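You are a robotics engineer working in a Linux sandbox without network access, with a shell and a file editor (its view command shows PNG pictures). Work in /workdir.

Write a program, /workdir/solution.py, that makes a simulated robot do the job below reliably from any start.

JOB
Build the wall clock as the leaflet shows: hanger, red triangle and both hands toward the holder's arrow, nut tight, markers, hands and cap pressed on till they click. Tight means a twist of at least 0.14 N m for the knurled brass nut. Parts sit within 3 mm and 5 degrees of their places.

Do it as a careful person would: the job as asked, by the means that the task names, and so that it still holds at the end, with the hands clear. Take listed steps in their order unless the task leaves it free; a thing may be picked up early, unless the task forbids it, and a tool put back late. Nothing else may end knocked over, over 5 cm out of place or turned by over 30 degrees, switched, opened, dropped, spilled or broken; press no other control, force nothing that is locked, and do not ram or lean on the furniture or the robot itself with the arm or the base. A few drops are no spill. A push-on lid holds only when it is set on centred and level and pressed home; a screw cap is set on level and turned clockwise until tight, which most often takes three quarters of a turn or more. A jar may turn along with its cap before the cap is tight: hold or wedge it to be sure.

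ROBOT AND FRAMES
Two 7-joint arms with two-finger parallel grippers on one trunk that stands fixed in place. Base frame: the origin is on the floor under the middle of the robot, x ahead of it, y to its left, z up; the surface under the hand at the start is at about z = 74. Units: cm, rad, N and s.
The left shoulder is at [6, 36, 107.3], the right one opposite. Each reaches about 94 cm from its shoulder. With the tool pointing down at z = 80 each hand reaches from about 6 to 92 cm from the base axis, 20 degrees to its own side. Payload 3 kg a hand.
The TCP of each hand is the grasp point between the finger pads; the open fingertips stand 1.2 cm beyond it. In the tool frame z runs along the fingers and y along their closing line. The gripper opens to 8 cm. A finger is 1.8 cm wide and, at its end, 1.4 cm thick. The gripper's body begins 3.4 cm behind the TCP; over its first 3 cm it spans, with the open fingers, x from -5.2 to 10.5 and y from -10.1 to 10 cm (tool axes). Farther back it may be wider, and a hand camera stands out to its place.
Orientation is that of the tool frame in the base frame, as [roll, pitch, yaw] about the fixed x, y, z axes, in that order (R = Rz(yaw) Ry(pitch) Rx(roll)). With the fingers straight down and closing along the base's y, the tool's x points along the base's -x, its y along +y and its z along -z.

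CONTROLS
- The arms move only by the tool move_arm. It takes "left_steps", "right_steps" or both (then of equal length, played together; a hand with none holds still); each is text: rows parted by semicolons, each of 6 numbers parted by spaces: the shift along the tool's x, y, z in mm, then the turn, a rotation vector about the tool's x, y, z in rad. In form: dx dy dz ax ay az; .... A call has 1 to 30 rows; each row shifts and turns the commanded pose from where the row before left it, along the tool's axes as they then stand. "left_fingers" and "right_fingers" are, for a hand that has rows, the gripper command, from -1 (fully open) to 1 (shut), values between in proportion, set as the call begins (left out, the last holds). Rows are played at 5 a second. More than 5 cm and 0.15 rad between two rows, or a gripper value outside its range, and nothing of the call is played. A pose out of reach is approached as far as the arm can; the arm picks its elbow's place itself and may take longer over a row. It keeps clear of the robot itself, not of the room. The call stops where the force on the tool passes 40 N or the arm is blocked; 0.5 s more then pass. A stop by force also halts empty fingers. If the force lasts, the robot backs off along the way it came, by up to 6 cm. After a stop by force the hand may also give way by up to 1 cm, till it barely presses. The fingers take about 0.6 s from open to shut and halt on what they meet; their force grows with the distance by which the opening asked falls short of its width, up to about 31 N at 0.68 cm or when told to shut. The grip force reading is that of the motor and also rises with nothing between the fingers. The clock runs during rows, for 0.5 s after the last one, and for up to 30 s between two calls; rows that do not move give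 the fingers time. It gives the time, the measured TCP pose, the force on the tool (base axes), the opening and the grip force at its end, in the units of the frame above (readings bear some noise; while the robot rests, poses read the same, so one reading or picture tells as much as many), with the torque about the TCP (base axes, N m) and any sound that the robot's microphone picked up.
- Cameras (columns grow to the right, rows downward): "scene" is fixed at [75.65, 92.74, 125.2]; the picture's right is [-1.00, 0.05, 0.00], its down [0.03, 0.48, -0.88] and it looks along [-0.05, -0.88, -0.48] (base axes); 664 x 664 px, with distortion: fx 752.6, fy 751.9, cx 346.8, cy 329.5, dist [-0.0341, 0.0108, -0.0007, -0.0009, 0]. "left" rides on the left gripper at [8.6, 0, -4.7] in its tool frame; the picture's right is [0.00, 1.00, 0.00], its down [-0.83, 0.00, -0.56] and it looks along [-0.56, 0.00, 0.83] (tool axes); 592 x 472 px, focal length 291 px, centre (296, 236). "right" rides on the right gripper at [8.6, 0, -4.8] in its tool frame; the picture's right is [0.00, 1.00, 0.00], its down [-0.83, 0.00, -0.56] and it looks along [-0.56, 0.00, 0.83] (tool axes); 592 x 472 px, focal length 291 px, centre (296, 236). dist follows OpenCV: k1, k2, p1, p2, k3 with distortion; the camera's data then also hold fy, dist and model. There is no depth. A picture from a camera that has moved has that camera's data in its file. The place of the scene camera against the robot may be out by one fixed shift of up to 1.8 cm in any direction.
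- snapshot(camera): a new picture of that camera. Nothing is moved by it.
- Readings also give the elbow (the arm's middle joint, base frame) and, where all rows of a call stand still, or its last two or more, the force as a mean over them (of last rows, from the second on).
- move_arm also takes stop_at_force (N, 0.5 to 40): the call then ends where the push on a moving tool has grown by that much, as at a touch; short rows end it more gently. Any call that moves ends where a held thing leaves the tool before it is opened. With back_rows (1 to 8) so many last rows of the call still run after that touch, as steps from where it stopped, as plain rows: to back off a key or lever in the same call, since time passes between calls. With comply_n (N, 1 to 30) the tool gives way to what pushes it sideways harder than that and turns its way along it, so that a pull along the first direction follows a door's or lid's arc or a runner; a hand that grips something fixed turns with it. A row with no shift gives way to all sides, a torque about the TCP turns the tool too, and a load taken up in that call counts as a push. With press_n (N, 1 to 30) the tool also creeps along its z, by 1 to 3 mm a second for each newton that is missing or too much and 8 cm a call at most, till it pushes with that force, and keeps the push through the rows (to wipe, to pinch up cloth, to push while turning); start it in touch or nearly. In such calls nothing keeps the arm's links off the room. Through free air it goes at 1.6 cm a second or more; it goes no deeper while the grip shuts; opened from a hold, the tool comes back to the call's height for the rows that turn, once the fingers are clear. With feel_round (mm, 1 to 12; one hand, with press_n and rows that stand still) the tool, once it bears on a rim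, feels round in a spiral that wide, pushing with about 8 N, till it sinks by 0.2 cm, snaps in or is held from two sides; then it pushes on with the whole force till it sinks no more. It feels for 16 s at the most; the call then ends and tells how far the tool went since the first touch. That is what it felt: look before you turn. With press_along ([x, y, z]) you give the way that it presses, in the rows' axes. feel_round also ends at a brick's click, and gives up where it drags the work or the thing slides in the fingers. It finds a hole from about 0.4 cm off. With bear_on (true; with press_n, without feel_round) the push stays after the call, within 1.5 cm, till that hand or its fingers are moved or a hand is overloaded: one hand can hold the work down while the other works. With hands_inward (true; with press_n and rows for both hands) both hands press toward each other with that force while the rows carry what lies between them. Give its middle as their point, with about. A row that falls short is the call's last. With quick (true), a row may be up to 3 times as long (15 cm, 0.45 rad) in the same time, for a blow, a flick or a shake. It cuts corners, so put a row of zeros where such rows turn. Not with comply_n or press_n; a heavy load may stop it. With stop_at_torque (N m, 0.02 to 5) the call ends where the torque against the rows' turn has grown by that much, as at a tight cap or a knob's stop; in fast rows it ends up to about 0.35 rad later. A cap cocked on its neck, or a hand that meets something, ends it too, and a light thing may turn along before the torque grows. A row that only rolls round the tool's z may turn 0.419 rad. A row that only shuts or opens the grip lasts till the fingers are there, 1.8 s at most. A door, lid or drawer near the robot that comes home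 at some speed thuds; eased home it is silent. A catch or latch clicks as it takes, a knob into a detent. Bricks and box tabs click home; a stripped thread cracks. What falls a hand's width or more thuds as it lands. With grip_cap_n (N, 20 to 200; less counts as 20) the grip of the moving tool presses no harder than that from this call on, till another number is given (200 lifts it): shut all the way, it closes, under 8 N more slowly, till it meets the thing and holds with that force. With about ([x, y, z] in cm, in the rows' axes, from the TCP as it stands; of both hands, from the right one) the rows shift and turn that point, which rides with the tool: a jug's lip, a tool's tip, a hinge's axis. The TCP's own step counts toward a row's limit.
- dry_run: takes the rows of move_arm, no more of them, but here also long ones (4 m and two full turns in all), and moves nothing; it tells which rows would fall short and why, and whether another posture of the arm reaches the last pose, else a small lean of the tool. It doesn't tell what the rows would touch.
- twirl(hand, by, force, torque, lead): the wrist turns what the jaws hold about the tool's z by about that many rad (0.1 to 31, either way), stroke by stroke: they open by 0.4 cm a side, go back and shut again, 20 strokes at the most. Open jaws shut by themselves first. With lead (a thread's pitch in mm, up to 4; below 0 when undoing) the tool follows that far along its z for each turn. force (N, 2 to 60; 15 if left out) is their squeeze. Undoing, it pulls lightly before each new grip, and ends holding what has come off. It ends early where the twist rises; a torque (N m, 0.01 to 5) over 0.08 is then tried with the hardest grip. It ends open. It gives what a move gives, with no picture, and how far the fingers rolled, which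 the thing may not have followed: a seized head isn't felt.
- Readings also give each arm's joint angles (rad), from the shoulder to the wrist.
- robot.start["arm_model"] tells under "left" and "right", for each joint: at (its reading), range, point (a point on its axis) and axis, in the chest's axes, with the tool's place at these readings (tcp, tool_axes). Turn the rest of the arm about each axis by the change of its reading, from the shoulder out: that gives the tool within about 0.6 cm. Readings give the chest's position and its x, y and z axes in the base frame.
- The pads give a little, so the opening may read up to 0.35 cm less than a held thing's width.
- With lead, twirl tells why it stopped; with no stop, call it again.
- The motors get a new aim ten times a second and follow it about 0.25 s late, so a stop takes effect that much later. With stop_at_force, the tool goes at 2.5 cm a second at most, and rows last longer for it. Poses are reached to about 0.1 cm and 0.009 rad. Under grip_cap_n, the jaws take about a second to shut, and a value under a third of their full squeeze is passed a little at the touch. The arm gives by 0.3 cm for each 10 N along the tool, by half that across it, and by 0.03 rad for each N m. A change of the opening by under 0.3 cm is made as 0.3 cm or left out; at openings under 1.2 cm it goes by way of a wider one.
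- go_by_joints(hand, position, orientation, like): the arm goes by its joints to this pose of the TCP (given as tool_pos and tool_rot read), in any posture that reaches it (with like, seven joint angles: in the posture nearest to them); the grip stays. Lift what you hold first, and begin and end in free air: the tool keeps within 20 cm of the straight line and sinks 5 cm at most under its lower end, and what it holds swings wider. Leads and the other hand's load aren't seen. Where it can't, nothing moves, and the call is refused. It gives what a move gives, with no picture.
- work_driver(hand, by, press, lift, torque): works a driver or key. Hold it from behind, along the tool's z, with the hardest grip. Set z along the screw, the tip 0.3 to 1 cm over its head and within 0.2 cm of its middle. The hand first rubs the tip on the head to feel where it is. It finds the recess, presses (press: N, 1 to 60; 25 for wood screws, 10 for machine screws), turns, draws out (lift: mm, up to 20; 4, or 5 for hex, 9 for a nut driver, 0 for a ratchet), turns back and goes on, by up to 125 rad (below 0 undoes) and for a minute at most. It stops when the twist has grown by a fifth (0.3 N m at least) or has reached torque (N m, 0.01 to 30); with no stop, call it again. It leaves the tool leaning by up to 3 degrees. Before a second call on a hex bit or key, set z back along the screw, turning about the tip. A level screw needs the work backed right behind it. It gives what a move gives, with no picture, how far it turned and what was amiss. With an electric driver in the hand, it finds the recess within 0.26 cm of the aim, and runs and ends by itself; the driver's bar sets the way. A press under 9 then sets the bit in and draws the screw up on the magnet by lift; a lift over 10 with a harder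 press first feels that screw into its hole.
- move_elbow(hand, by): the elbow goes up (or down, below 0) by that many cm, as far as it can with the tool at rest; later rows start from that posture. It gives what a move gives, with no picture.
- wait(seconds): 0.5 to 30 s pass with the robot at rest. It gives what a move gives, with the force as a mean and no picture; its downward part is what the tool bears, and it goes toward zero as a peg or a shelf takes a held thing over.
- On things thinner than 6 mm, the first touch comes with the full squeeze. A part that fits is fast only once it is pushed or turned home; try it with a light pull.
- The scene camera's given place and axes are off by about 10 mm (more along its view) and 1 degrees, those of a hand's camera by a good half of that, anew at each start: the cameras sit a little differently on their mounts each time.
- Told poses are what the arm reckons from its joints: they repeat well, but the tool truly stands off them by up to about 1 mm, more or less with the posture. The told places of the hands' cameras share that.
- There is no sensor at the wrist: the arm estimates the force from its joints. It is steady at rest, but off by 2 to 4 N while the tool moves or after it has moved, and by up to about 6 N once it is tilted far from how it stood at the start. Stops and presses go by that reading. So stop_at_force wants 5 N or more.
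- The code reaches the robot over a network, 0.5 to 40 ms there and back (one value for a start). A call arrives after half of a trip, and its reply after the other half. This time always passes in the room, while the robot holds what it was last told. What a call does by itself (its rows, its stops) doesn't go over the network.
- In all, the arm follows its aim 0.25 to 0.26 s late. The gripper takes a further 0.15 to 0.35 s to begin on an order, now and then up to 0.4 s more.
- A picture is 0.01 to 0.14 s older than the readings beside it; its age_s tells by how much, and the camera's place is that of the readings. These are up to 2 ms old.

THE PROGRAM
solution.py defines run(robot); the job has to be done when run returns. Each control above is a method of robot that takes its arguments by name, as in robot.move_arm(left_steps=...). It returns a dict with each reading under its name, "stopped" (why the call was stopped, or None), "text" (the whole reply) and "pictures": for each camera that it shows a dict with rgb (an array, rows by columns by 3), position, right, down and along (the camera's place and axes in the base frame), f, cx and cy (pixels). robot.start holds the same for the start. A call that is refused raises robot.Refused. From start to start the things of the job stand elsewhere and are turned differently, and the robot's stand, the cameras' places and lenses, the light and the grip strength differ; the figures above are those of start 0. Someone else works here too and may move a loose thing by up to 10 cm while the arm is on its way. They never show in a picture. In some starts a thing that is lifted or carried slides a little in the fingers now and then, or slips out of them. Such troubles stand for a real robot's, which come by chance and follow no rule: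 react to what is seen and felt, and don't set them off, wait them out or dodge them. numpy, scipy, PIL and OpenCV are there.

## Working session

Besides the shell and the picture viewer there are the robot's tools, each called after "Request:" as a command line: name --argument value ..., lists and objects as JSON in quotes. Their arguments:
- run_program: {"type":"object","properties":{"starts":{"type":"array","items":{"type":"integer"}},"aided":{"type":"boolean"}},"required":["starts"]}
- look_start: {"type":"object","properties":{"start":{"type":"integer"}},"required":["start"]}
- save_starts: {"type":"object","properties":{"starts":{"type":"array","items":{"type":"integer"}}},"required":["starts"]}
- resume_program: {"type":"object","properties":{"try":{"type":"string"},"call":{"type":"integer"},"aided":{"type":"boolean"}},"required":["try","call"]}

Start 0 reads:
t: 0.0
left_tool_pos: [64.17, 24.74, 108.24]
left_tool_rot: [3.141, 0.0, -3.14]
left_wrist_force: [0.0, 0.0, 0.0]
left_wrist_torque: [0.0, 0.0, 0.0]
left_opening: 8.01
left_grasp_force: 0.1
left_joint angles: [0.12, 0.126, 0.075, 1.88, -0.01, 1.136, 0.199]
left_elbow: [17.99, 33.89, 137.6]
right_tool_pos: [53.51, -22.77, 103.91]
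right_tool_rot: [-3.141, 0.0, -3.141]
right_wrist_force: [0.0, 0.0, 0.0]
right_wrist_torque: [0.0, 0.0, 0.0]
right_opening: 8.01
right_grasp_force: 0.0
right_joint angles: [0.182, -0.124, 0.087, 2.3, 0.014, 0.967, 0.262]
right_elbow: [10.02, -34.51, 139.69]
chest position: [0.0, 0.0, 107.31]
chest axes: [[1.0, 0.0, 0.0], [0.0, 1.0, 0.0], [0.0, 0.0, 1.0]]
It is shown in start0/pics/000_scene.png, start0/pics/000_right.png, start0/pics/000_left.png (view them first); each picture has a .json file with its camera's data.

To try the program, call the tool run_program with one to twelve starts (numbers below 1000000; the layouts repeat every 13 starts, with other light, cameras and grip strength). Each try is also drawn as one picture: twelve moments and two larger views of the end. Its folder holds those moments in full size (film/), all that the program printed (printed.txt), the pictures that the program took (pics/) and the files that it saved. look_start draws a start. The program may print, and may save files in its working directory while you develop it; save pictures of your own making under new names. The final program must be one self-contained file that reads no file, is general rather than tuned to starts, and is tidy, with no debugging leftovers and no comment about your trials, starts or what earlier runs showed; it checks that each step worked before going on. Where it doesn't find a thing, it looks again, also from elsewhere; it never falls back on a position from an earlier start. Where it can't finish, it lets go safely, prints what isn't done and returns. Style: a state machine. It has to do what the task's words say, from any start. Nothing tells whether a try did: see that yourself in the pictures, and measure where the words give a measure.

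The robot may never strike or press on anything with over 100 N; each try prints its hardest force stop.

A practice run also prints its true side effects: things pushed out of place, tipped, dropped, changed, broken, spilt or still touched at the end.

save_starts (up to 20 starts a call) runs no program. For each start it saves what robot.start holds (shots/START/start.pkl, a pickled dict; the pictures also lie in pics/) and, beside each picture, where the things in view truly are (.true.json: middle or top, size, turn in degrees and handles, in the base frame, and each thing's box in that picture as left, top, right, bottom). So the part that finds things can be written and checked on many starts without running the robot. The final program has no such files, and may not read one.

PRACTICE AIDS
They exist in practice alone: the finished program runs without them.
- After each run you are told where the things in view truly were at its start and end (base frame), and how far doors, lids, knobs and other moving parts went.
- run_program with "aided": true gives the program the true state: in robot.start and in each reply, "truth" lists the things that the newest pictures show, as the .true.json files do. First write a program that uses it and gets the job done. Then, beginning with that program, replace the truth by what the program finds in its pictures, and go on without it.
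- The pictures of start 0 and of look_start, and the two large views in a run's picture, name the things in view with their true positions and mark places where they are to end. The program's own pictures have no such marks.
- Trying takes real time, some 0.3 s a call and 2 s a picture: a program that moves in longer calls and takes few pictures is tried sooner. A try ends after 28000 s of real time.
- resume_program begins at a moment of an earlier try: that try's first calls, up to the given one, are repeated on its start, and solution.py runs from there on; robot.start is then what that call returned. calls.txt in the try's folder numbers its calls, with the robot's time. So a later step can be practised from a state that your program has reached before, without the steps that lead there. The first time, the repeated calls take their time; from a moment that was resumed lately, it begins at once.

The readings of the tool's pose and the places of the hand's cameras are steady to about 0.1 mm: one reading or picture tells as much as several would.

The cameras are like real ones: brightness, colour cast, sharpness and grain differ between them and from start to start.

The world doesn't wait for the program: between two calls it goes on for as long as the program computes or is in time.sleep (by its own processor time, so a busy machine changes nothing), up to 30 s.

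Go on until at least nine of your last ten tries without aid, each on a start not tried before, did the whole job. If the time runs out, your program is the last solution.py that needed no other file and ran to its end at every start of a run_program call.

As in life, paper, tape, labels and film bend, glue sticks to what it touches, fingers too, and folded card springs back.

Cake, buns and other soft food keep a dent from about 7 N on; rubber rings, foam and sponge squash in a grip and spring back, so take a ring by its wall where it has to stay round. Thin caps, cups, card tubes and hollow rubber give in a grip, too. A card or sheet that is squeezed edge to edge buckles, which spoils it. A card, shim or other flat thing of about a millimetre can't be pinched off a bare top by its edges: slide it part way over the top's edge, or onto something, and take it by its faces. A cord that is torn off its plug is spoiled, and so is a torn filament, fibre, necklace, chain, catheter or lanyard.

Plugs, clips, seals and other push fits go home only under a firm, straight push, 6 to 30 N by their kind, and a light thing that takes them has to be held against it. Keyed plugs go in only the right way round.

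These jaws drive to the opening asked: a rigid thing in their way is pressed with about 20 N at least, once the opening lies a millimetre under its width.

```bash
cd /workdir; ls -laR . | head -50; cat start0/pics/*.json; nproc; free -g; python3 -c "import cv2, scipy, numpy; print(cv2.__version__, scipy.__version__, numpy.__version__)"; python3 --version
```

```text
.:
total 16
drwxr-xr-x  4 agent agent 4096 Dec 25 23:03 .
drwxr-xr-x 22 root  root  4096 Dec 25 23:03 ..
drwxr-xr-x  2 agent agent 4096 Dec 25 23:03 pics
drwxr-xr-x  3 agent agent 4096 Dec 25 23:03 start0

./pics:
total 8
drwxr-xr-x 2 agent agent 4096 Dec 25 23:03 .
drwxr-xr-x 4 agent agent 4096 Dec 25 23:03 ..

./start0:
total 12
drwxr-xr-x 3 agent agent 4096 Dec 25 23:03 .
drwxr-xr-x 4 agent agent 4096 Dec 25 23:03 ..
drwxr-xr-x 2 agent agent 4096 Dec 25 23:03 pics

./start0/pics:
total 1340
drwxr-xr-x 2 agent agent   4096 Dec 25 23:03 .
drwxr-xr-x 3 agent agent   4096 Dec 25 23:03 ..
-rw-r--r-- 1 agent agent    194 Jan  1  1970 000_left.json
-rw-r--r-- 1 agent agent 363341 Jan  1  1970 000_left.png
-rw-r--r-- 1 agent agent    191 Jan  1  1970 000_right.json
-rw-r--r-- 1 agent agent 357169 Jan  1  1970 000_right.png
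-rw-r--r-- 1 agent agent    274 Jan  1  1970 000_scene.json
-rw-r--r-- 1 agent agent 625156 Jan  1  1970 000_scene.png
{"position": [55.58, 24.74, 112.97], "right": [-0.0027, 1.0, -0.0007], "down": [0.8263, 0.0027, 0.5633], "along": [0.5633, 0.0009, -0.8263], "f": 291.4, "cx": 296.0, "cy": 236.0, "age_s": 0.063}{"position": [44.92, -22.79, 108.6], "right": [-0.0006, 1.0, 0.0002], "down": [0.827, 0.0004, 0.5621], "along": [0.5621, 0.0005, -0.827], "f": 291.4, "cx": 296.0, "cy": 236.0, "age_s": 0.086}{"position": [75.65, 92.74, 125.2], "right": [-0.9985, 0.0545, 0.0], "down": [0.0262, 0.4798, -0.877], "along": [-0.0478, -0.8757, -0.4805], "f": 752.6, "cx": 346.8, "cy": 329.5, "fy": 751.9, "dist": [-0.0341, 0.0108, -0.0007, -0.0009, 0], "model": "radial", "age_s": 0.073}2
               total        used        free      shared  buff/cache   available
Mem:               3           0           3           0           0           3
Swap:              0           0           0
4.12.0 1.16.1 2.3.5
Python 3.13.15
```

View /workdir/start0/pics/000_scene.png

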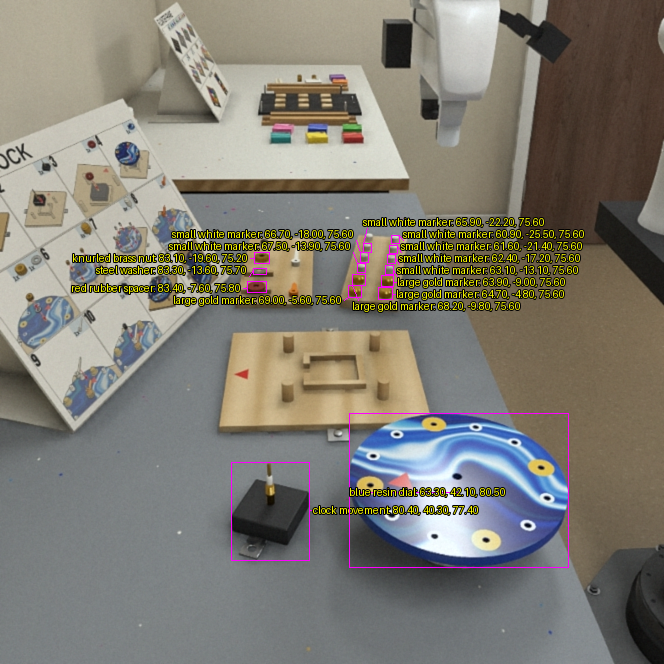

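View /workdir/start0/pics/000_right.png

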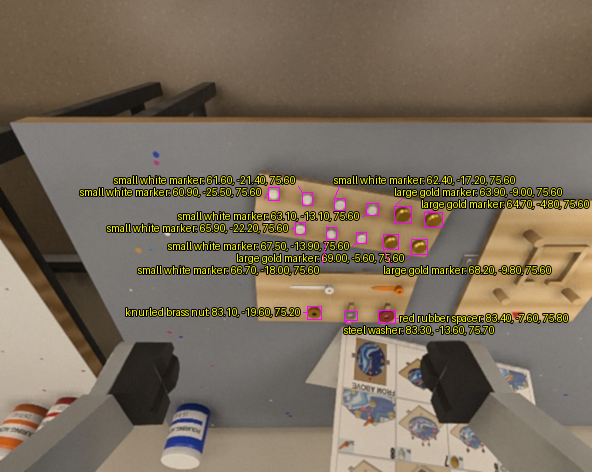

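View /workdir/start0/pics/000_left.png

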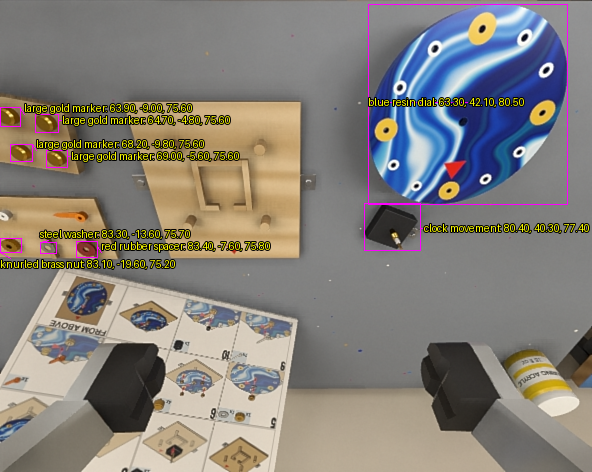

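Request:
save_starts --starts '[0,1,2,3,4,5,6,7,8,9,10,11,12]'

```text
shots/0: start.pkl, pics/000_scene.true.json, pics/000_right.true.json, pics/000_left.true.json
shots/1: start.pkl, pics/000_scene.true.json, pics/000_right.true.json, pics/000_left.true.json
shots/2: start.pkl, pics/000_scene.true.json, pics/000_right.true.json, pics/000_left.true.json
shots/3: start.pkl, pics/000_scene.true.json, pics/000_right.true.json, pics/000_left.true.json
shots/4: start.pkl, pics/000_scene.true.json, pics/000_right.true.json, pics/000_left.true.json
shots/5: start.pkl, pics/000_scene.true.json, pics/000_right.true.json, pics/000_left.true.json
shots/6: start.pkl, pics/000_scene.true.json, pics/000_right.true.json, pics/000_left.true.json
shots/7: start.pkl, pics/000_scene.true.json, pics/000_right.true.json, pics/000_left.true.json
shots/8: start.pkl, pics/000_scene.true.json, pics/000_right.true.json, pics/000_left.true.json
shots/9: start.pkl, pics/000_scene.true.json, pics/000_right.true.json, pics/000_left.true.json
shots/10: start.pkl, pics/000_scene.true.json, pics/000_right.true.json, pics/000_left.true.json
shots/11: start.pkl, pics/000_scene.true.json, pics/000_right.true.json, pics/000_left.true.json
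shots/12: start.pkl, pics/000_scene.true.json, pics/000_right.true.json, pics/000_left.true.json
```

```bash
cd /workdir; ls -R shots/0; cat shots/0/pics/*.true.json; python3 -c "
import pickle,pprint
s=pickle.load(open('shots/0/start.pkl','rb'))
for k,v in s.items():
    if k=='pictures':
        for c,p in v.items():
            print(c,{a:(b if a!='rgb' else b.shape) for a,b in p.items()})
    else: print(k,':',v)
"
```

```text
shots/0:
pics
start.pkl

shots/0/pics:
000_left.json
000_left.png
000_left.true.json
000_right.json
000_right.png
000_right.true.json
000_scene.json
000_scene.png
000_scene.true.json
{"time_s": 0.0, "things": [{"name": "clock movement", "centre": [80.4, 40.3, 77.4], "size": [5.6, 8.0, 6.7], "yaw": -22.0, "tilt": 0, "foot_top_z": [74.0, 80.7], "box": [364, 203, 420, 250]}, {"name": "red rubber spacer", "centre": [83.4, -7.6, 75.8], "size": [2.8, 2.8, 0.4], "yaw": -92.0, "tilt": 0, "foot_top_z": [75.6, 76.0], "box": [76, 241, 97, 257]}, {"name": "blue resin dial", "centre": [63.3, 42.1, 80.5], "size": [19.0, 19.0, 1.0], "yaw": -84.0, "tilt": 0, "foot_top_z": [80.0, 81.0], "box": [368, 4, 567, 204]}, {"name": "steel washer", "centre": [83.3, -13.6, 75.7], "size": [2.1, 2.1, 0.2], "yaw": -92.0, "tilt": 0, "foot_top_z": [75.6, 75.8], "box": [40, 242, 56, 253]}, {"name": "knurled brass nut", "centre": [83.1, -19.6, 75.2], "size": [2.2, 2.2, 0.8], "yaw": -92.0, "tilt": 0, "foot_top_z": [74.8, 75.6], "box": [0, 238, 21, 252]}, {"name": "large gold marker", "centre": [64.7, -4.8, 75.6], "size": [1.9, 1.9, 1.8], "yaw": -100.0, "tilt": 0, "foot_top_z": [74.7, 76.4], "box": [35, 114, 58, 132]}, {"name": "large gold marker", "centre": [63.9, -9.0, 75.6], "size": [1.9, 1.9, 1.8], "yaw": -100.0, "tilt": 0, "foot_top_z": [74.7, 76.4], "box": [0, 107, 20, 126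]}, {"name": "large gold marker", "centre": [69.0, -5.6, 75.6], "size": [1.9, 1.9, 1.8], "yaw": -100.0, "tilt": 0, "foot_top_z": [74.7, 76.4], "box": [46, 150, 67, 167]}, {"name": "large gold marker", "centre": [68.2, -9.8, 75.6], "size": [1.9, 1.9, 1.8], "yaw": -100.0, "tilt": 0, "foot_top_z": [74.7, 76.4], "box": [10, 144, 32, 161]}, {"name": "small white marker", "centre": [63.1, -13.1, 75.6], "size": [1.3, 1.3, 1.8], "yaw": -100.0, "tilt": 0, "foot_top_z": [74.7, 76.4]}, {"name": "small white marker", "centre": [62.4, -17.2, 75.6], "size": [1.3, 1.3, 1.8], "yaw": -100.0, "tilt": 0, "foot_top_z": [74.7, 76.4]}, {"name": "small white marker", "centre": [61.6, -21.4, 75.6], "size": [1.3, 1.3, 1.8], "yaw": -100.0, "tilt": 0, "foot_top_z": [74.7, 76.4]}, {"name": "small white marker", "centre": [60.9, -25.5, 75.6], "size": [1.3, 1.3, 1.8], "yaw": -100.0, "tilt": 0, "foot_top_z": [74.7, 76.4]}, {"name": "small white marker", "centre": [67.5, -13.9, 75.6], "size": [1.3, 1.3, 1.8], "yaw": -100.0, "tilt": 0, "foot_top_z": [74.7, 76.4]}, {"name": "small white marker", "centre": [66.7, -18.0, 75.6], "size": [1.3, 1.3, 1.8], "yaw": -100.0, "tilt": 0, "foot_top_z": [74.7, 76.4]}, {"name": "small white marker", "centre": [65.9, -22.2, 75.6], "size": [1.3, 1.3, 1.8], "yaw": -100.0, "tilt": 0, "foot_top_z": [74.7, 76.4]}]}{"time_s": 0.0, "things": [{"name": "clock movement", "centre": [80.4, 40.3, 77.4], "size": [5.6, 8.0, 6.7], "yaw": -22.0, "tilt": 0, "foot_top_z": [74.0, 80.7]}, {"name": "red rubber spacer", "centre": [83.4, -7.6, 75.8], "size": [2.8, 2.8, 0.4], "yaw": -92.0, "tilt": 0, "foot_top_z": [75.6, 76.0], "box": [378, 310, 395, 323]}, {"name": "blue resin dial", "centre": [63.3, 42.1, 80.5], "size": [19.0, 19.0, 1.0], "yaw": -84.0, "tilt": 0, "foot_top_z": [80.0, 81.0]},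 {"name": "steel washer", "centre": [83.3, -13.6, 75.7], "size": [2.1, 2.1, 0.2], "yaw": -92.0, "tilt": 0, "foot_top_z": [75.6, 75.8], "box": [344, 311, 357, 320]}, {"name": "knurled brass nut", "centre": [83.1, -19.6, 75.2], "size": [2.2, 2.2, 0.8], "yaw": -92.0, "tilt": 0, "foot_top_z": [74.8, 75.6], "box": [307, 306, 321, 319]}, {"name": "large gold marker", "centre": [64.7, -4.8, 75.6], "size": [1.9, 1.9, 1.8], "yaw": -100.0, "tilt": 0, "foot_top_z": [74.7, 76.4], "box": [424, 212, 442, 227]}, {"name": "large gold marker", "centre": [63.9, -9.0, 75.6], "size": [1.9, 1.9, 1.8], "yaw": -100.0, "tilt": 0, "foot_top_z": [74.7, 76.4], "box": [394, 206, 411, 223]}, {"name": "large gold marker", "centre": [69.0, -5.6, 75.6], "size": [1.9, 1.9, 1.8], "yaw": -100.0, "tilt": 0, "foot_top_z": [74.7, 76.4], "box": [411, 239, 427, 254]}, {"name": "large gold marker", "centre": [68.2, -9.8, 75.6], "size": [1.9, 1.9, 1.8], "yaw": -100.0, "tilt": 0, "foot_top_z": [74.7, 76.4], "box": [383, 234, 398, 249]}, {"name": "small white marker", "centre": [63.1, -13.1, 75.6], "size": [1.3, 1.3, 1.8], "yaw": -100.0, "tilt": 0, "foot_top_z": [74.7, 76.4], "box": [366, 203, 378, 215]}, {"name": "small white marker", "centre": [62.4, -17.2, 75.6], "size": [1.3, 1.3, 1.8], "yaw": -100.0, "tilt": 0, "foot_top_z": [74.7, 76.4], "box": [334, 198, 345, 210]}, {"name": "small white marker", "centre": [61.6, -21.4, 75.6], "size": [1.3, 1.3, 1.8], "yaw": -100.0, "tilt": 0, "foot_top_z": [74.7, 76.4], "box": [302, 192, 312, 205]}, {"name": "small white marker", "centre": [60.9, -25.5, 75.6], "size": [1.3, 1.3, 1.8], "yaw": -100.0, "tilt": 0, "foot_top_z": [74.7, 76.4], "box": [268, 187, 279, 200]}, {"name": "small white marker", "centre": [67.5, -13.9, 75.6], "size": [1.3, 1.3, 1.8], "yaw": -100.0, "tilt":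 0, "foot_top_z": [74.7, 76.4], "box": [356, 232, 366, 243]}, {"name": "small white marker", "centre": [66.7, -18.0, 75.6], "size": [1.3, 1.3, 1.8], "yaw": -100.0, "tilt": 0, "foot_top_z": [74.7, 76.4], "box": [326, 227, 336, 239]}, {"name": "small white marker", "centre": [65.9, -22.2, 75.6], "size": [1.3, 1.3, 1.8], "yaw": -100.0, "tilt": 0, "foot_top_z": [74.7, 76.4], "box": [295, 222, 305, 234]}]}{"time_s": 0.0, "things": [{"name": "clock movement", "centre": [80.4, 40.3, 77.4], "size": [5.6, 8.0, 6.7], "yaw": -22.0, "tilt": 0, "foot_top_z": [74.0, 80.7], "box": [231, 462, 309, 560]}, {"name": "red rubber spacer", "centre": [83.4, -7.6, 75.8], "size": [2.8, 2.8, 0.4], "yaw": -92.0, "tilt": 0, "foot_top_z": [75.6, 76.0], "box": [247, 281, 266, 292]}, {"name": "blue resin dial", "centre": [63.3, 42.1, 80.5], "size": [19.0, 19.0, 1.0], "yaw": -84.0, "tilt": 0, "foot_top_z": [80.0, 81.0], "box": [349, 413, 568, 567]}, {"name": "steel washer", "centre": [83.3, -13.6, 75.7], "size": [2.1, 2.1, 0.2], "yaw": -92.0, "tilt": 0, "foot_top_z": [75.6, 75.8], "box": [253, 268, 266, 274]}, {"name": "knurled brass nut", "centre": [83.1, -19.6, 75.2], "size": [2.2, 2.2, 0.8], "yaw": -92.0, "tilt": 0, "foot_top_z": [74.8, 75.6], "box": [254, 252, 269, 263]}, {"name": "large gold marker", "centre": [64.7, -4.8, 75.6], "size": [1.9, 1.9, 1.8], "yaw": -100.0, "tilt": 0, "foot_top_z": [74.7, 76.4], "box": [378, 287, 392, 299]}, {"name": "large gold marker", "centre": [63.9, -9.0, 75.6], "size": [1.9, 1.9, 1.8], "yaw": -100.0, "tilt": 0, "foot_top_z": [74.7, 76.4], "box": [381, 275, 393, 286]}, {"name": "large gold marker", "centre": [69.0, -5.6, 75.6], "size": [1.9, 1.9, 1.8], "yaw": -100.0, "tilt": 0, "foot_top_z": [74.7, 76.4], "box": [348, 285, 361, 297]}, {"name": "large gold marker",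 "centre": [68.2, -9.8, 75.6], "size": [1.9, 1.9, 1.8], "yaw": -100.0, "tilt": 0, "foot_top_z": [74.7, 76.4], "box": [352, 274, 365, 285]}, {"name": "small white marker", "centre": [63.1, -13.1, 75.6], "size": [1.3, 1.3, 1.8], "yaw": -100.0, "tilt": 0, "foot_top_z": [74.7, 76.4], "box": [385, 265, 393, 274]}, {"name": "small white marker", "centre": [62.4, -17.2, 75.6], "size": [1.3, 1.3, 1.8], "yaw": -100.0, "tilt": 0, "foot_top_z": [74.7, 76.4], "box": [387, 254, 395, 263]}, {"name": "small white marker", "centre": [61.6, -21.4, 75.6], "size": [1.3, 1.3, 1.8], "yaw": -100.0, "tilt": 0, "foot_top_z": [74.7, 76.4], "box": [389, 245, 397, 253]}, {"name": "small white marker", "centre": [60.9, -25.5, 75.6], "size": [1.3, 1.3, 1.8], "yaw": -100.0, "tilt": 0, "foot_top_z": [74.7, 76.4], "box": [391, 235, 399, 243]}, {"name": "small white marker", "centre": [67.5, -13.9, 75.6], "size": [1.3, 1.3, 1.8], "yaw": -100.0, "tilt": 0, "foot_top_z": [74.7, 76.4], "box": [357, 263, 365, 272]}, {"name": "small white marker", "centre": [66.7, -18.0, 75.6], "size": [1.3, 1.3, 1.8], "yaw": -100.0, "tilt": 0, "foot_top_z": [74.7, 76.4], "box": [360, 252, 368, 262]}, {"name": "small white marker", "centre": [65.9, -22.2, 75.6], "size": [1.3, 1.3, 1.8], "yaw": -100.0, "tilt": 0, "foot_top_z": [74.7, 76.4], "box": [363, 243, 371, 252]}]}stopped : None
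text : t: 0.0
left_tool_pos: [64.17, 24.74, 108.24]
left_tool_rot: [3.141, 0.0, -3.14]
left_wrist_force: [0.0, 0.0, 0.0]
left_wrist_torque: [0.0, 0.0, 0.0]
left_opening: 8.01
left_grasp_force: 0.1
left_joint angles: [0.12, 0.126, 0.075, 1.88, -0.01, 1.136, 0.199]
left_elbow: [17.99, 33.89, 137.6]
right_tool_pos: [53.51, -22.77, 103.91]
right_tool_rot: [-3.141, 0.0, -3.141]
right_wrist_force: [0.0, 0.0, 0.0]
right_wrist_torque: [0.0, 0.0, 0.0]
right_opening: 8.01
right_grasp_force: 0.0
right_joint angles: [0.182, -0.124, 0.087, 2.3, 0.014, 0.967, 0.262]
right_elbow: [10.02, -34.51, 139.69]
chest position: [0.0, 0.0, 107.31]
chest axes: [[1.0, 0.0, 0.0], [0.0, 1.0, 0.0], [0.0, 0.0, 1.0]]
t : 0.0
left_tool_pos : [64.17, 24.74, 108.24]
left_tool_rot : [3.141, 0.0, -3.14]
left_wrist_force : [0.0, 0.0, 0.0]
left_wrist_torque : [0.0, 0.0, 0.0]
left_opening : 8.01
left_grasp_force : 0.1
left_joint angles : [0.12, 0.126, 0.075, 1.88, -0.01, 1.136, 0.199]
left_elbow : [17.99, 33.89, 137.6]
right_tool_pos : [53.51, -22.77, 103.91]
right_tool_rot : [-3.141, 0.0, -3.141]
right_wrist_force : [0.0, 0.0, 0.0]
right_wrist_torque : [0.0, 0.0, 0.0]
right_opening : 8.01
right_grasp_force : 0.0
right_joint angles : [0.182, -0.124, 0.087, 2.3, 0.014, 0.967, 0.262]
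right_elbow : [10.02, -34.51, 139.69]
chest position : [0.0, 0.0, 107.31]
chest axes : [[1.0, 0.0, 0.0], [0.0, 1.0, 0.0], [0.0, 0.0, 1.0]]
scene {'position': array([ 75.65,  92.74, 125.2 ]), 'right': array([-0.9985,  0.0545,  0.    ]), 'down': array([ 0.0262,  0.4798, -0.877 ]), 'along': array([-0.0478, -0.8757, -0.4805]), 'f': 752.6, 'cx': 346.8, 'cy': 329.5, 'fy': 751.9, 'dist': array([-0.0341,  0.0108, -0.0007, -0.0009,  0.    ]), 'model': 'radial', 'age_s': 0.073, 'rgb': (664, 664, 3)}
right {'position': array([ 44.92, -22.79, 108.6 ]), 'right': array([-6.e-04,  1.e+00,  2.e-04]), 'down': array([8.270e-01, 4.000e-04, 5.621e-01]), 'along': array([ 5.621e-01,  5.000e-04, -8.270e-01]), 'f': 291.4, 'cx': 296.0, 'cy': 236.0, 'age_s': 0.086, 'rgb': (472, 592, 3)}
left {'position': array([ 55.58,  24.74, 112.97]), 'right': array([-2.7e-03,  1.0e+00, -7.0e-04]), 'down': array([0.8263, 0.0027, 0.5633]), 'along': array([ 0.5633,  0.0009, -0.8263]), 'f': 291.4, 'cx': 296.0, 'cy': 236.0, 'age_s': 0.063, 'rgb': (472, 592, 3)}
arm_model : {'left': {'at': [0.11956, 0.12549, 0.07522, 1.88042, -0.0096, 1.13534, 0.19967], 'range': [[-2.86234, 2.86234], [-1.72788, 1.72788], [-2.86234, 2.86234], [0.10472, 3.03687], [-2.86234, 2.86234], [-0.57596, 3.12414], [-3.64774, 2.07694]], 'point': [[6.0, 36.0, 0.0], [6.0, 36.0, 0.0], [9.93, 35.53, 31.35], [17.96, 33.94, 30.32], [55.52, 26.47, 21.63], [55.52, 26.47, 21.63], [64.16, 24.72, 10.94]], 'axis': [[0.0, 0.0, -1.0], [0.1193, 0.9929, 0.0], [-0.1242, 0.0149, -0.9921], [0.193, 0.9812, -0.0094], [-0.8892, 0.1789, 0.4212], [0.197, 0.9804, -0.0006], [-0.0005, 0.0007, 1.0]], 'slides': [False, False, False, False, False, False, False], 'tcp': [64.16, 24.72, 0.94], 'tool_axes': [[-1.0, -0.0014, -0.0005], [-0.0014, 1.0, -0.0007], [0.0005, -0.0007, -1.0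]]}, 'right': {'at': [0.18169, -0.12444, 0.08814, 2.29999, 0.01344, 0.96621, 0.26215], 'range': [[-2.86234, 2.86234], [-1.72788, 1.72788], [-2.86234, 2.86234], [0.10472, 3.03687], [-2.86234, 2.86234], [-0.57596, 3.12414], [-3.64774, 2.07694]], 'point': [[6.0, -36.0, 0.0], [6.0, -36.0, 0.0], [2.14, -36.71, 31.36], [10.03, -34.52, 32.38], [45.04, -25.03, 17.31], [45.04, -25.03, 17.31], [53.54, -22.76, 6.6]], 'axis': [[0.0, 0.0, 1.0], [-0.1808, 0.9835, 0.0], [-0.122, -0.0224, 0.9923], [-0.2659, 0.9639, -0.0109], [0.7944, 0.2127, -0.569], [-0.2585, 0.966, 0.0002], [-0.0007, 0.0, -1.0]], 'slides': [False, False, False, False, False, False, False], 'tcp': [53.53, -22.76, -3.4], 'tool_axes': [[-1.0, 0.0007, 0.0007], [0.0007, 1.0, 0.0], [-0.0007, 0.0, -1.0]]}}
```

```bash
cd /workdir; mkdir -p tmp; cat > tmp/mont.py <<'E'
import pickle, numpy as np, cv2, json
ims=[]
for i in range(13):
    s=pickle.load(open(f'shots/{i}/start.pkl','rb'))
    im=s['pictures']['scene']['rgb'][:,:,::-1].copy()
    cv2.putText(im,str(i),(10,30),0,1,(0,0,255),2)
    ims.append(im)
    t=json.load(open(f'shots/{i}/pics/000_scene.true.json'))
    print(i,s['left_tool_pos'],s['right_tool_pos'],s['pictures']['scene']['position'],im.shape, s['chest position'])
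    print('   ',[(x['name'][:14],x['centre'],x['yaw']) for x in t['things'] if 'marker' not in x['name']], len(t['things']))
    print('   ',[(x['centre'],x['yaw']) for x in t['things'] if 'marker' in x['name']][::11])
ims=[cv2.resize(i,(664,664)) for i in ims]
cv2.imwrite('tmp/m0.png',np.vstack([np.hstack(ims[1:4]),np.hstack(ims[4:7])]))
cv2.imwrite('tmp/m1.png',np.vstack([np.hstack(ims[7:10]),np.hstack(ims[10:13])]))
E
python3 tmp/mont.py
```

```text
0 [64.17, 24.74, 108.24] [53.51, -22.77, 103.91] [ 75.65  92.74 125.2 ] (664, 664, 3) [0.0, 0.0, 107.31]
    [('clock movement', [80.4, 40.3, 77.4], -22.0), ('red rubber spa', [83.4, -7.6, 75.8], -92.0), ('blue resin dia', [63.3, 42.1, 80.5], -84.0), ('steel washer', [83.3, -13.6, 75.7], -92.0), ('knurled brass ', [83.1, -19.6, 75.2], -92.0)] 16
    [([64.7, -4.8, 75.6], -100.0)]
1 [51.63, 22.34, 105.28] [57.05, -33.92, 104.13] [ 70.48 -84.88 120.51] (664, 664, 3) [-0.0, -0.01, 107.29]
    [('clock movement', [87.0, 35.8, 77.4], -45.0), ('red rubber spa', [85.9, -9.3, 75.8], -97.0), ('blue resin dia', [64.6, 37.0, 80.5], -92.0), ('steel washer', [85.1, -15.3, 75.7], -97.0), ('knurled brass ', [84.4, -21.2, 75.2], -97.0)] 16
    [([64.7, -8.1, 75.6], -85.0)]
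2 [60.21, 22.57, 106.62] [52.49, -24.17, 104.85] [ 35.3   91.43 128.18] (664, 664, 3) [0.01, 0.0, 107.3]
    [('clock movement', [86.8, 37.9, 77.4], -18.0), ('red rubber spa', [84.8, -3.5, 75.8], -88.0), ('blue resin dia', [66.9, 44.7, 80.5], -129.0), ('steel washer', [85.0, -9.5, 75.7], -88.0), ('knurled brass ', [85.2, -15.5, 75.2], -88.0)] 16
    [([60.4, -0.5, 75.6], -91.0)]
3 [65.18, 24.87, 106.93] [53.9, -23.72, 98.98] [ 20.51 -65.37 107.75] (664, 664, 3) [0.01, 0.01, 107.31]
    [('clock movement', [81.7, 41.7, 77.4], -7.0), ('red rubber spa', [84.6, -0.6, 75.8], -93.0), ('blue resin dia', [61.0, 40.0, 80.5], -135.0), ('steel washer', [84.2, -6.6, 75.7], -93.0), ('knurled brass ', [83.9, -12.6, 75.2], -93.0)] 16
    [([65.1, -1.4, 75.6], -102.0)]
4 [49.8, 16.56, 102.86] [50.81, -27.22, 106.51] [ 16.27 -61.59 116.62] (664, 664, 3) [0.01, 0.02, 107.31]
    [('clock movement', [84.4, 42.8, 77.4], -38.0), ('red rubber spa', [80.0, -9.6, 75.8], -80.0), ('blue resin dia', [64.9, 35.5, 80.5], -94.0), ('steel washer', [81.1, -15.5, 75.7], -80.0), ('knurled brass ', [82.2, -21.4, 75.2], -80.0)] 16
    [([59.4, -5.5, 75.6], -86.0)]
5 [50.4, 20.8, 102.54] [56.2, -27.28, 102.9] [ 42.55  93.25 123.99] (664, 664, 3) [0.01, -0.0, 107.3]
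    [('clock movement', [86.9, 34.6, 77.4], -16.0), ('red rubber spa', [84.6, -5.6, 75.8], -91.0), ('blue resin dia', [64.2, 39.2, 80.5], -129.0), ('steel washer', [84.5, -11.6, 75.7], -91.0), ('knurled brass ', [84.5, -17.6, 75.2], -91.0)] 16
    [([59.1, -1.3, 75.6], -87.0)]
6 [63.4, 22.78, 109.51] [49.43, -30.86, 101.49] [ 47.68  92.13 126.94] (664, 664, 3) [-0.02, -0.0, 107.28]
    [('clock movement', [88.9, 35.9, 77.4], -14.0), ('red rubber spa', [81.8, -10.6, 75.8], -93.0), ('blue resin dia', [62.0, 43.3, 80.5], -105.0), ('steel washer', [81.5, -16.6, 75.7], -93.0), ('knurled brass ', [81.2, -22.6, 75.2], -93.0)] 16
    [([59.7, -4.2, 75.6], -83.0)]
7 [66.31, 22.27, 102.91] [60.66, -29.12, 108.32] [  35.19 -107.05  126.85] (664, 664, 3) [-0.0, 0.01, 107.29]
    [('clock movement', [85.5, 40.0, 77.4], -2.0), ('red rubber spa', [85.2, -5.8, 75.8], -86.0), ('blue resin dia', [68.3, 45.7, 80.5], -63.0), ('steel washer', [85.5, -11.8, 75.7], -86.0), ('knurled brass ', [85.9, -17.8, 75.2], -86.0)] 16
    [([66.3, -3.9, 75.6], -93.0)]
8 [63.33, 22.76, 105.92] [63.57, -27.84, 109.58] [  8.17 -91.75 113.48] (664, 664, 3) [0.0, -0.01, 107.29]
    [('clock movement', [86.3, 35.2, 77.4], -55.0), ('red rubber spa', [84.1, -6.6, 75.8], -93.0), ('blue resin dia', [66.0, 41.6, 80.5], -99.0), ('steel washer', [83.8, -12.6, 75.7], -93.0), ('knurled brass ', [83.5, -18.6, 75.2], -93.0)] 16
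    [([59.5, -5.1, 75.6], -74.0)]
9 [63.9, 28.09, 105.21] [59.97, -25.34, 99.56] [  23.55 -150.16  119.11] (664, 664, 3) [0.0, 0.01, 107.29]
    [('clock movement', [83.4, 43.1, 77.4], 16.0), ('red rubber spa', [81.8, -10.3, 75.8], -99.0), ('blue resin dia', [59.2, 44.7, 80.5], -100.0), ('steel washer', [80.8, -16.2, 75.7], -99.0), ('knurled brass ', [79.8, -22.2, 75.2], -99.0)] 16
    [([57.7, -3.9, 75.6], -89.0)]
10 [65.58, 18.75, 103.62] [52.81, -30.14, 106.12] [ 16.58 -59.38 106.72] (664, 664, 3) [-0.01, -0.02, 107.32]
    [('clock movement', [85.4, 35.6, 77.4], -4.0), ('red rubber spa', [74.9, -11.1, 75.8], -91.0), ('blue resin dia', [66.5, 47.3, 80.5], -125.0), ('steel washer', [74.8, -17.1, 75.7], -91.0), ('knurled brass ', [74.7, -23.1, 75.2], -91.0)] 16
    [([58.0, -2.8, 75.6], -89.0)]
11 [61.59, 27.72, 101.24] [52.38, -23.75, 100.44] [ 39.28  94.47 126.09] (664, 664, 3) [0.01, -0.01, 107.31]
    [('clock movement', [87.1, 37.5, 77.4], -15.0), ('red rubber spa', [81.3, -6.3, 75.8], -78.0), ('blue resin dia', [65.7, 46.4, 80.5], -111.0), ('steel washer', [82.6, -12.2, 75.7], -78.0), ('knurled brass ', [83.8, -18.0, 75.2], -78.0)] 16
    [([62.6, -2.0, 75.6], -100.0)]
12 [52.92, 17.78, 106.66] [50.64, -22.9, 106.13] [ 34.09 -70.94 116.85] (664, 664, 3) [-0.0, -0.01, 107.3]
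    [('clock movement', [82.8, 40.5, 77.4], -19.0), ('red rubber spa', [86.6, -8.5, 75.8], -92.0), ('blue resin dia', [64.5, 40.4, 80.5], -70.0), ('steel washer', [86.3, -14.5, 75.7], -92.0), ('knurled brass ', [86.1, -20.5, 75.2], -92.0)] 16
    [([64.9, -9.6, 75.6], -97.0)]
```

View /workdir/tmp/m0.png

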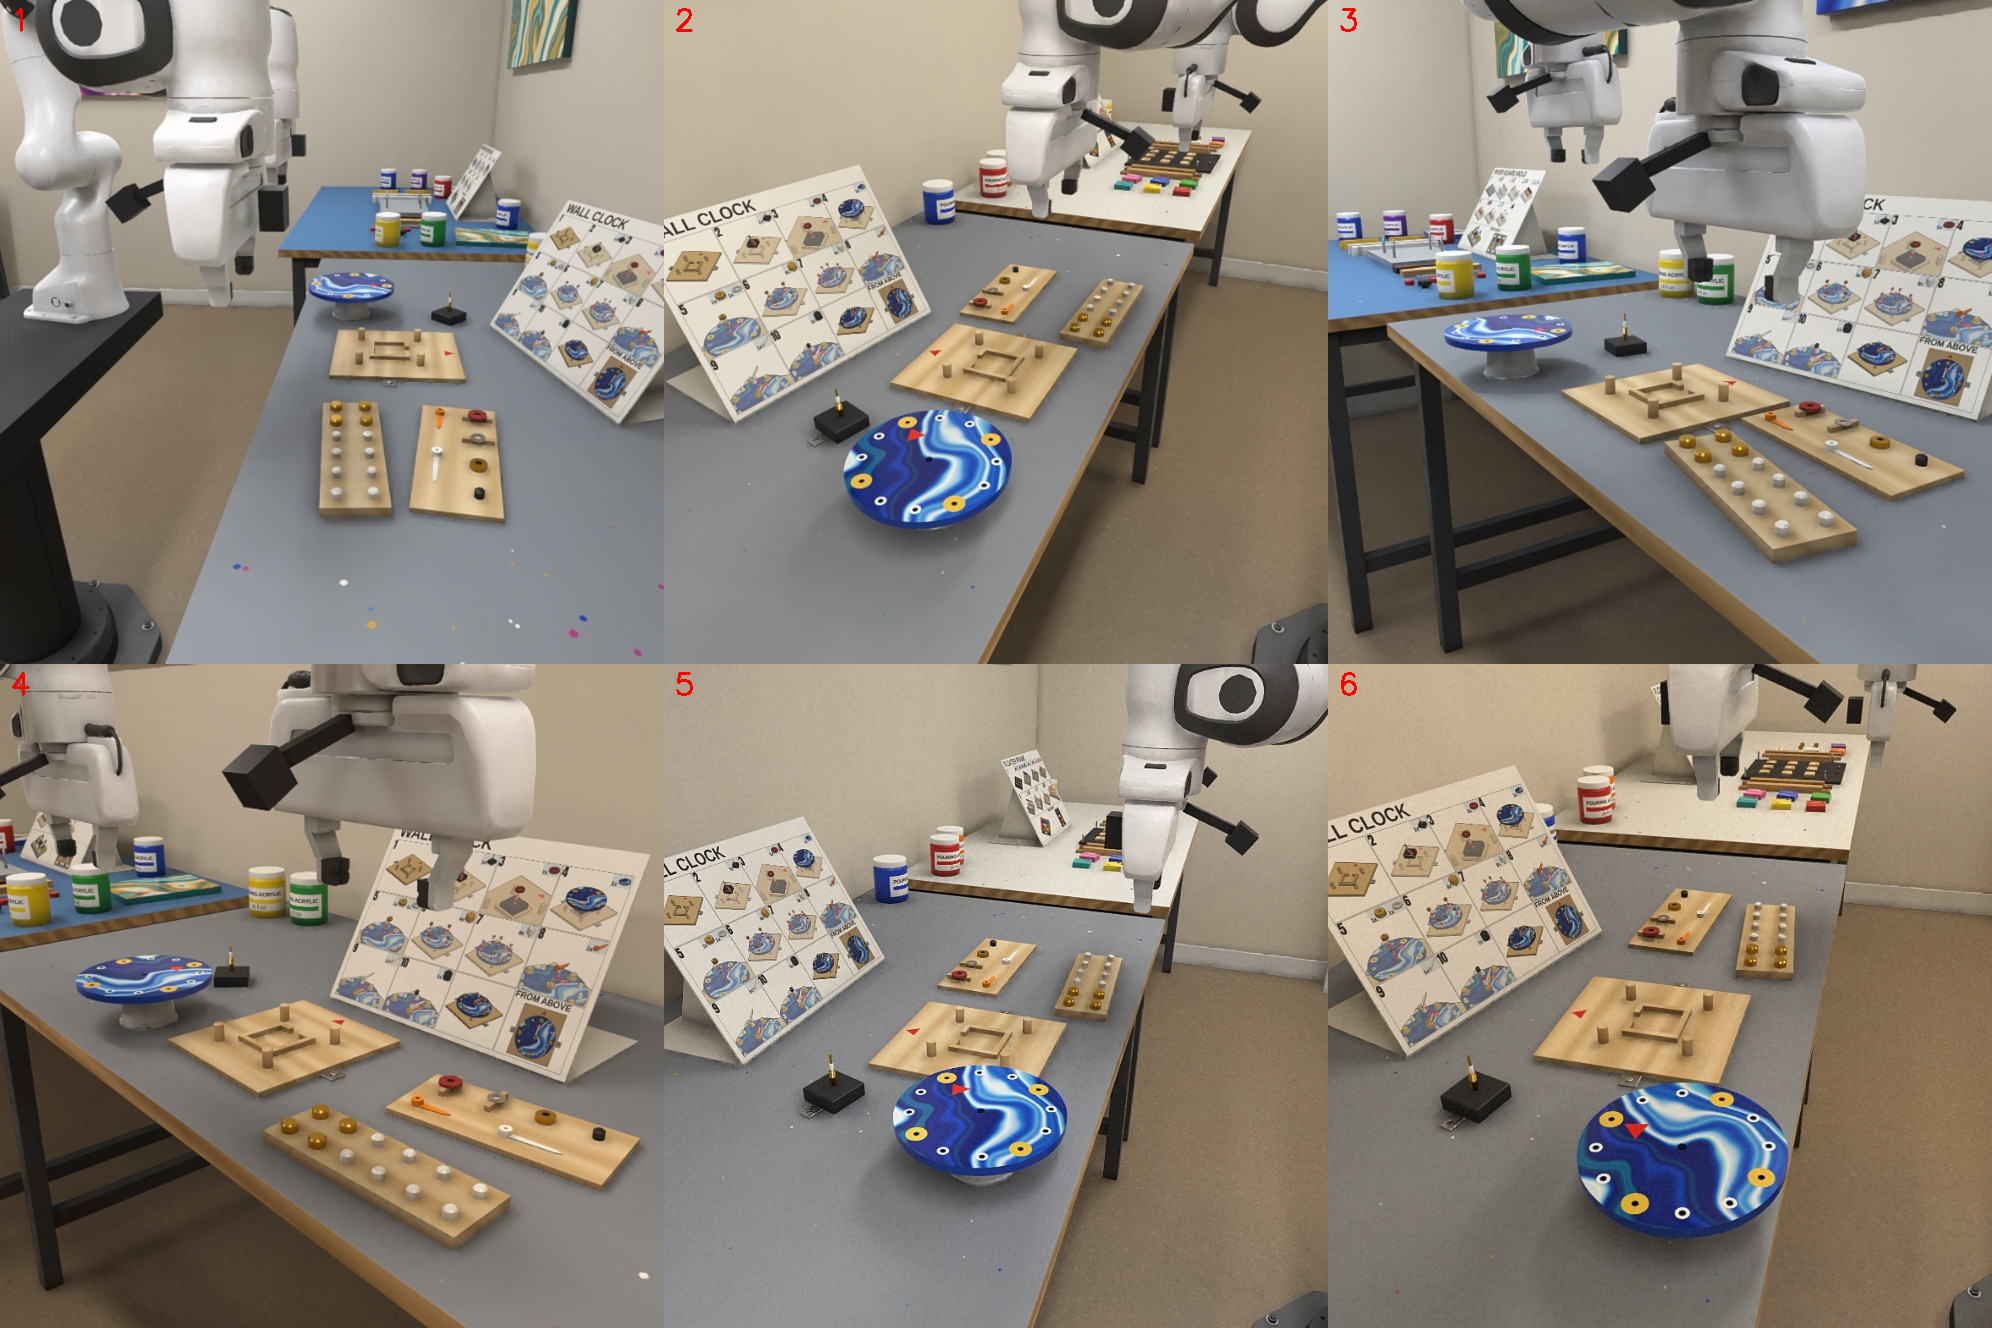

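View /workdir/tmp/m1.png

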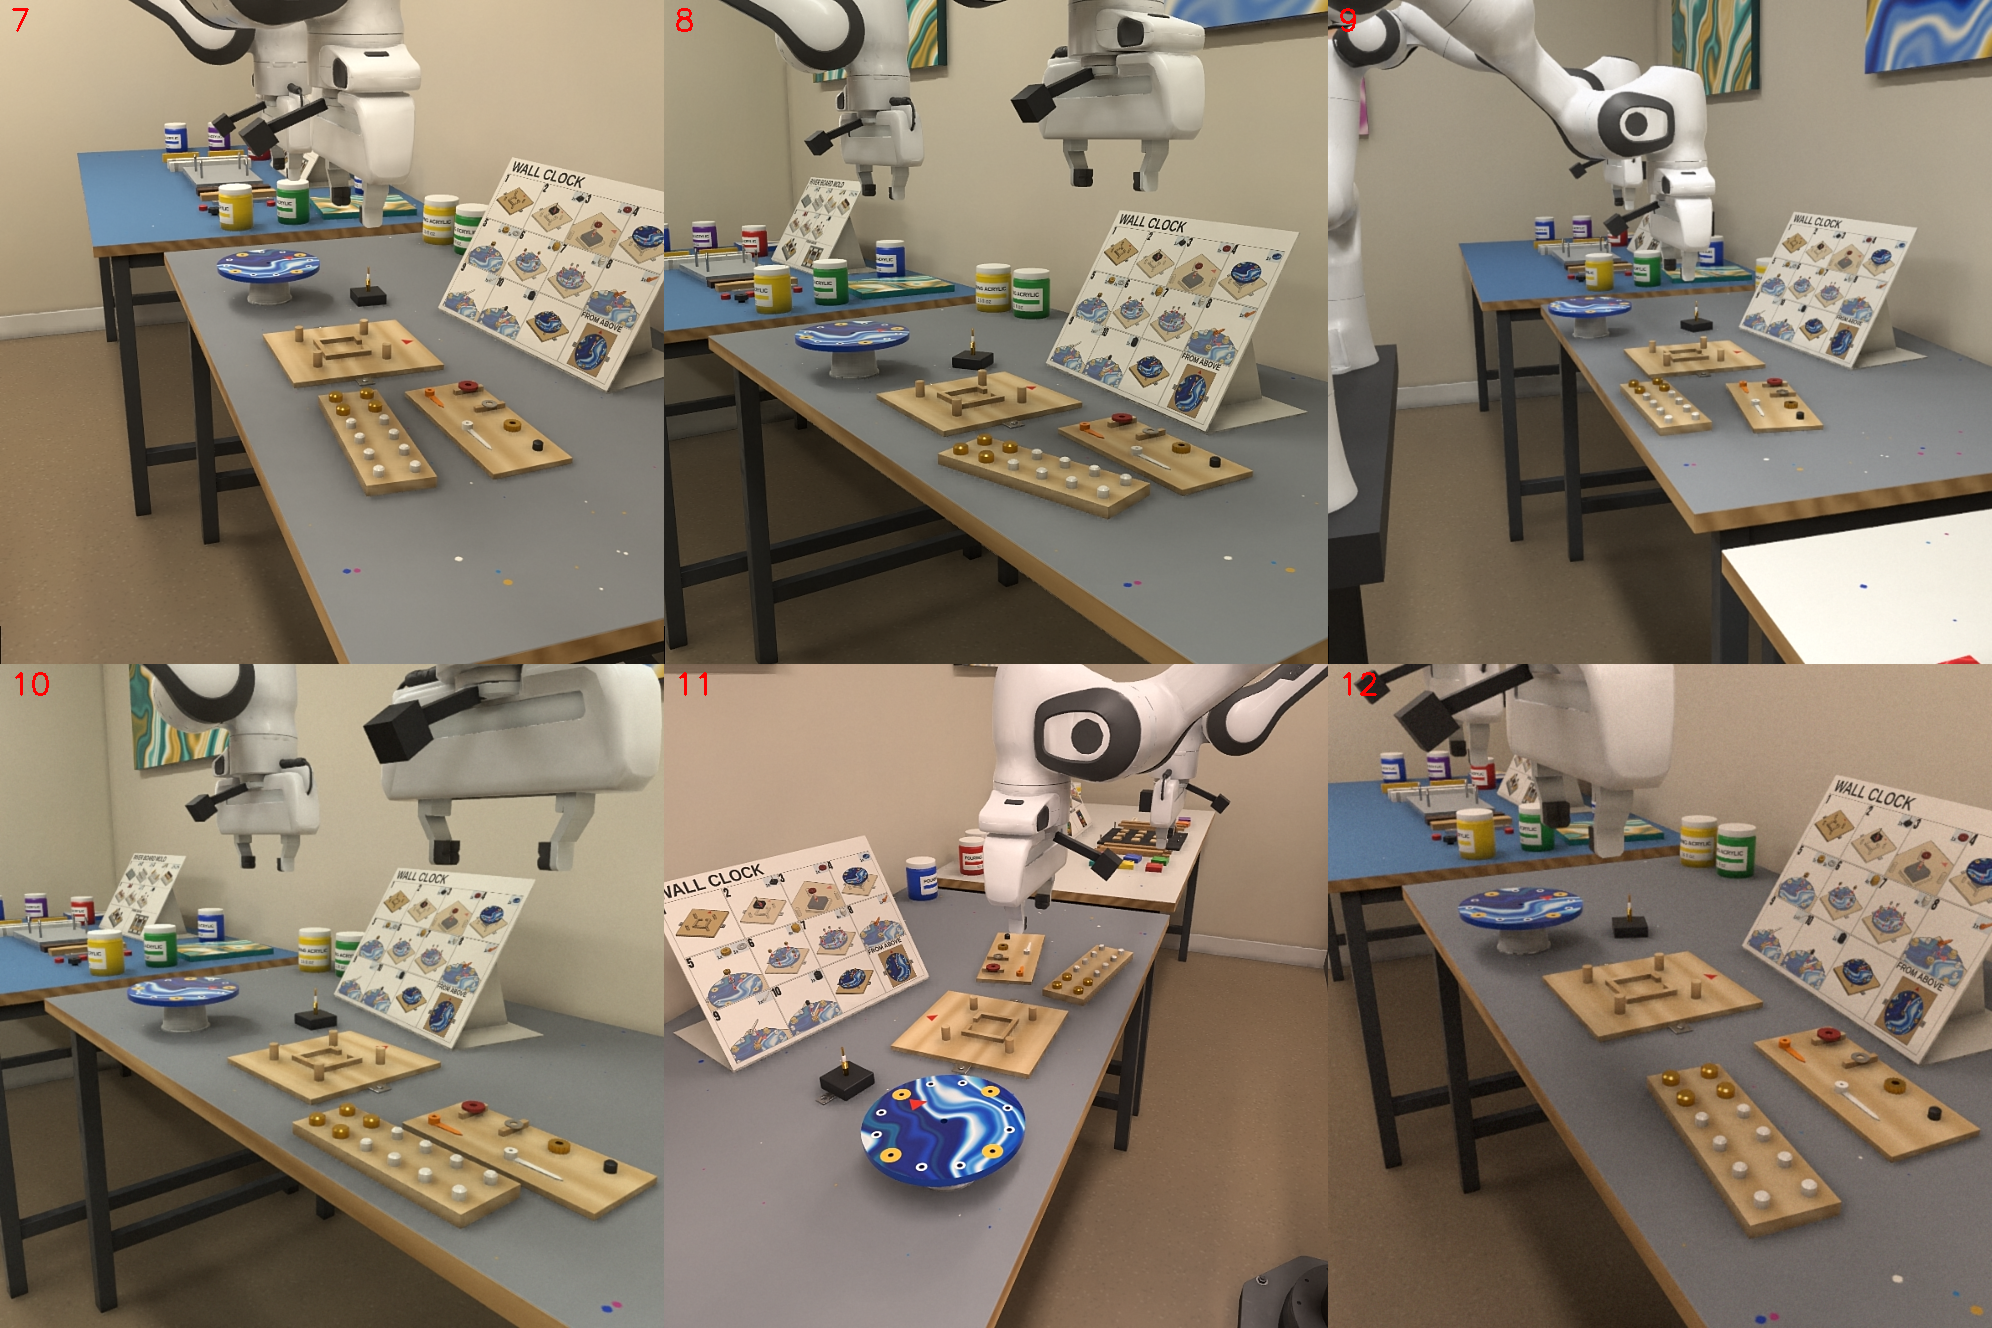

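```bash
cd /workdir; cat > tmp/base0.py <<'E'
import numpy as np, cv2, pickle, time
from scipy.spatial.transform import Rotation as Rot

def rpy(r): return Rot.from_euler('xyz', r).as_matrix()
def rotz(a): return Rot.from_rotvec([0,0,a]).as_matrix()
DOWN=np.diag([-1.,1,-1])
def down(yaw=0., pitch=0., roll=0.):
    return rotz(yaw)@DOWN@Rot.from_rotvec([0,pitch,0]).as_matrix()@Rot.from_rotvec([roll,0,0]).as_matrix()

class Bot:
    def __init__(s, robot):
        s.r=robot; s.last=robot.start; s.n=0
    def pose(s,h):
        return np.array(s.last[h+'_tool_pos'],float), rpy(s.last[h+'_tool_rot'])
    def rows(s,h,p,R,n=None,step=4.5,ang=0.14,frm=None):
        p0,R0=frm or s.pose(h)
        rv=Rot.from_matrix(R0.T@R).as_rotvec()
        if n is None: n=max(1,int(np.ceil(max(np.linalg.norm(p-p0)/step,np.linalg.norm(rv)/ang))))
        out=[];Rc=R0
        for i in range(n):
            d=Rc.T@(p-p0)/n*10
            out.append(list(d)+list(rv/n)); Rc=Rc@Rot.from_rotvec(rv/n).as_matrix()
        return out
    def txt(s,rows): return '; '.join(' '.join('%.5f'%v for v in r) for r in rows)
    def call(s,name,**k):
        s.last=getattr(s.r,name)(**k); return s.last
    def go(s,h,p,R,fingers=None,step=4.5,**k):
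        rows=s.rows(h,np.array(p,float),R,step=step)
        while rows:
            a={h+'_steps':s.txt(rows[:30])}; rows=rows[30:]
            if fingers is not None: a[h+'_fingers']=fingers
            s.call('move_arm',**a,**k)
        p1,R1=s.pose(h)
        print(h,'go',np.round(p,2),'->',p1,'ang %.4f'%np.linalg.norm(Rot.from_matrix(R1.T@R).as_rotvec()),s.last['stopped'],s.last[h+'_wrist_force'],'t',s.last['t'],list(s.last.get('pictures',{})))
    def shot(s,cam,name):
        r=s.r.snapshot(camera=cam)
        pic=r['pictures'][cam]
        d={k:v for k,v in r.items() if k!='pictures'}; d['pic']=pic; d['last']={k:v for k,v in s.last.items() if k!='pictures'}
        pickle.dump(d,open(name+'.pkl','wb')); cv2.imwrite(name+'.png',pic['rgb'][:,:,::-1])
        return r
    def look(s,h,target,dist,yaw=0.,pitch=0.):
        R=down(yaw,pitch)
        cam=np.array([8.6,0,-4.7]); al=np.array([-.56,0,.83])
        s.go(h,np.array(target)-R@(cam+al*dist),R)
E
cat tmp/base0.py > solution.py; cat >> solution.py <<'E'
def run(robot):
    b=Bot(robot)
    b.look('left',[92,12,86],27,-0.3,-0.45)
    print(b.last['text'])
    r=b.shot('left','leaf0'); print(r.keys()); print(r['text'])
    b.look('left',[70,14,76],25,0,0); b.shot('left','holder0')
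    b.look('left',[70,14,76],19,0,0.); b.shot('left','holder1')
    b.look('left',[80.4,40.3,77],18,0,0.); b.shot('left','mov0')
    b.look('left',[80.4,40.3,77],18,1.2,0.); b.shot('left','mov1')
    b.look('left',[63.3,42.1,81],24,0,0.3); b.shot('left','dial0')
    b.look('right',[80,-10,75],15,0,0.); b.shot('right','tray0')
    b.look('right',[80,-21,75],15,0,0.); b.shot('right','tray1')
    b.look('right',[65,-12,75],15,0,0.); b.shot('right','mark0')
    b.shot('scene','scene')
E
```

```text
(no output)
```

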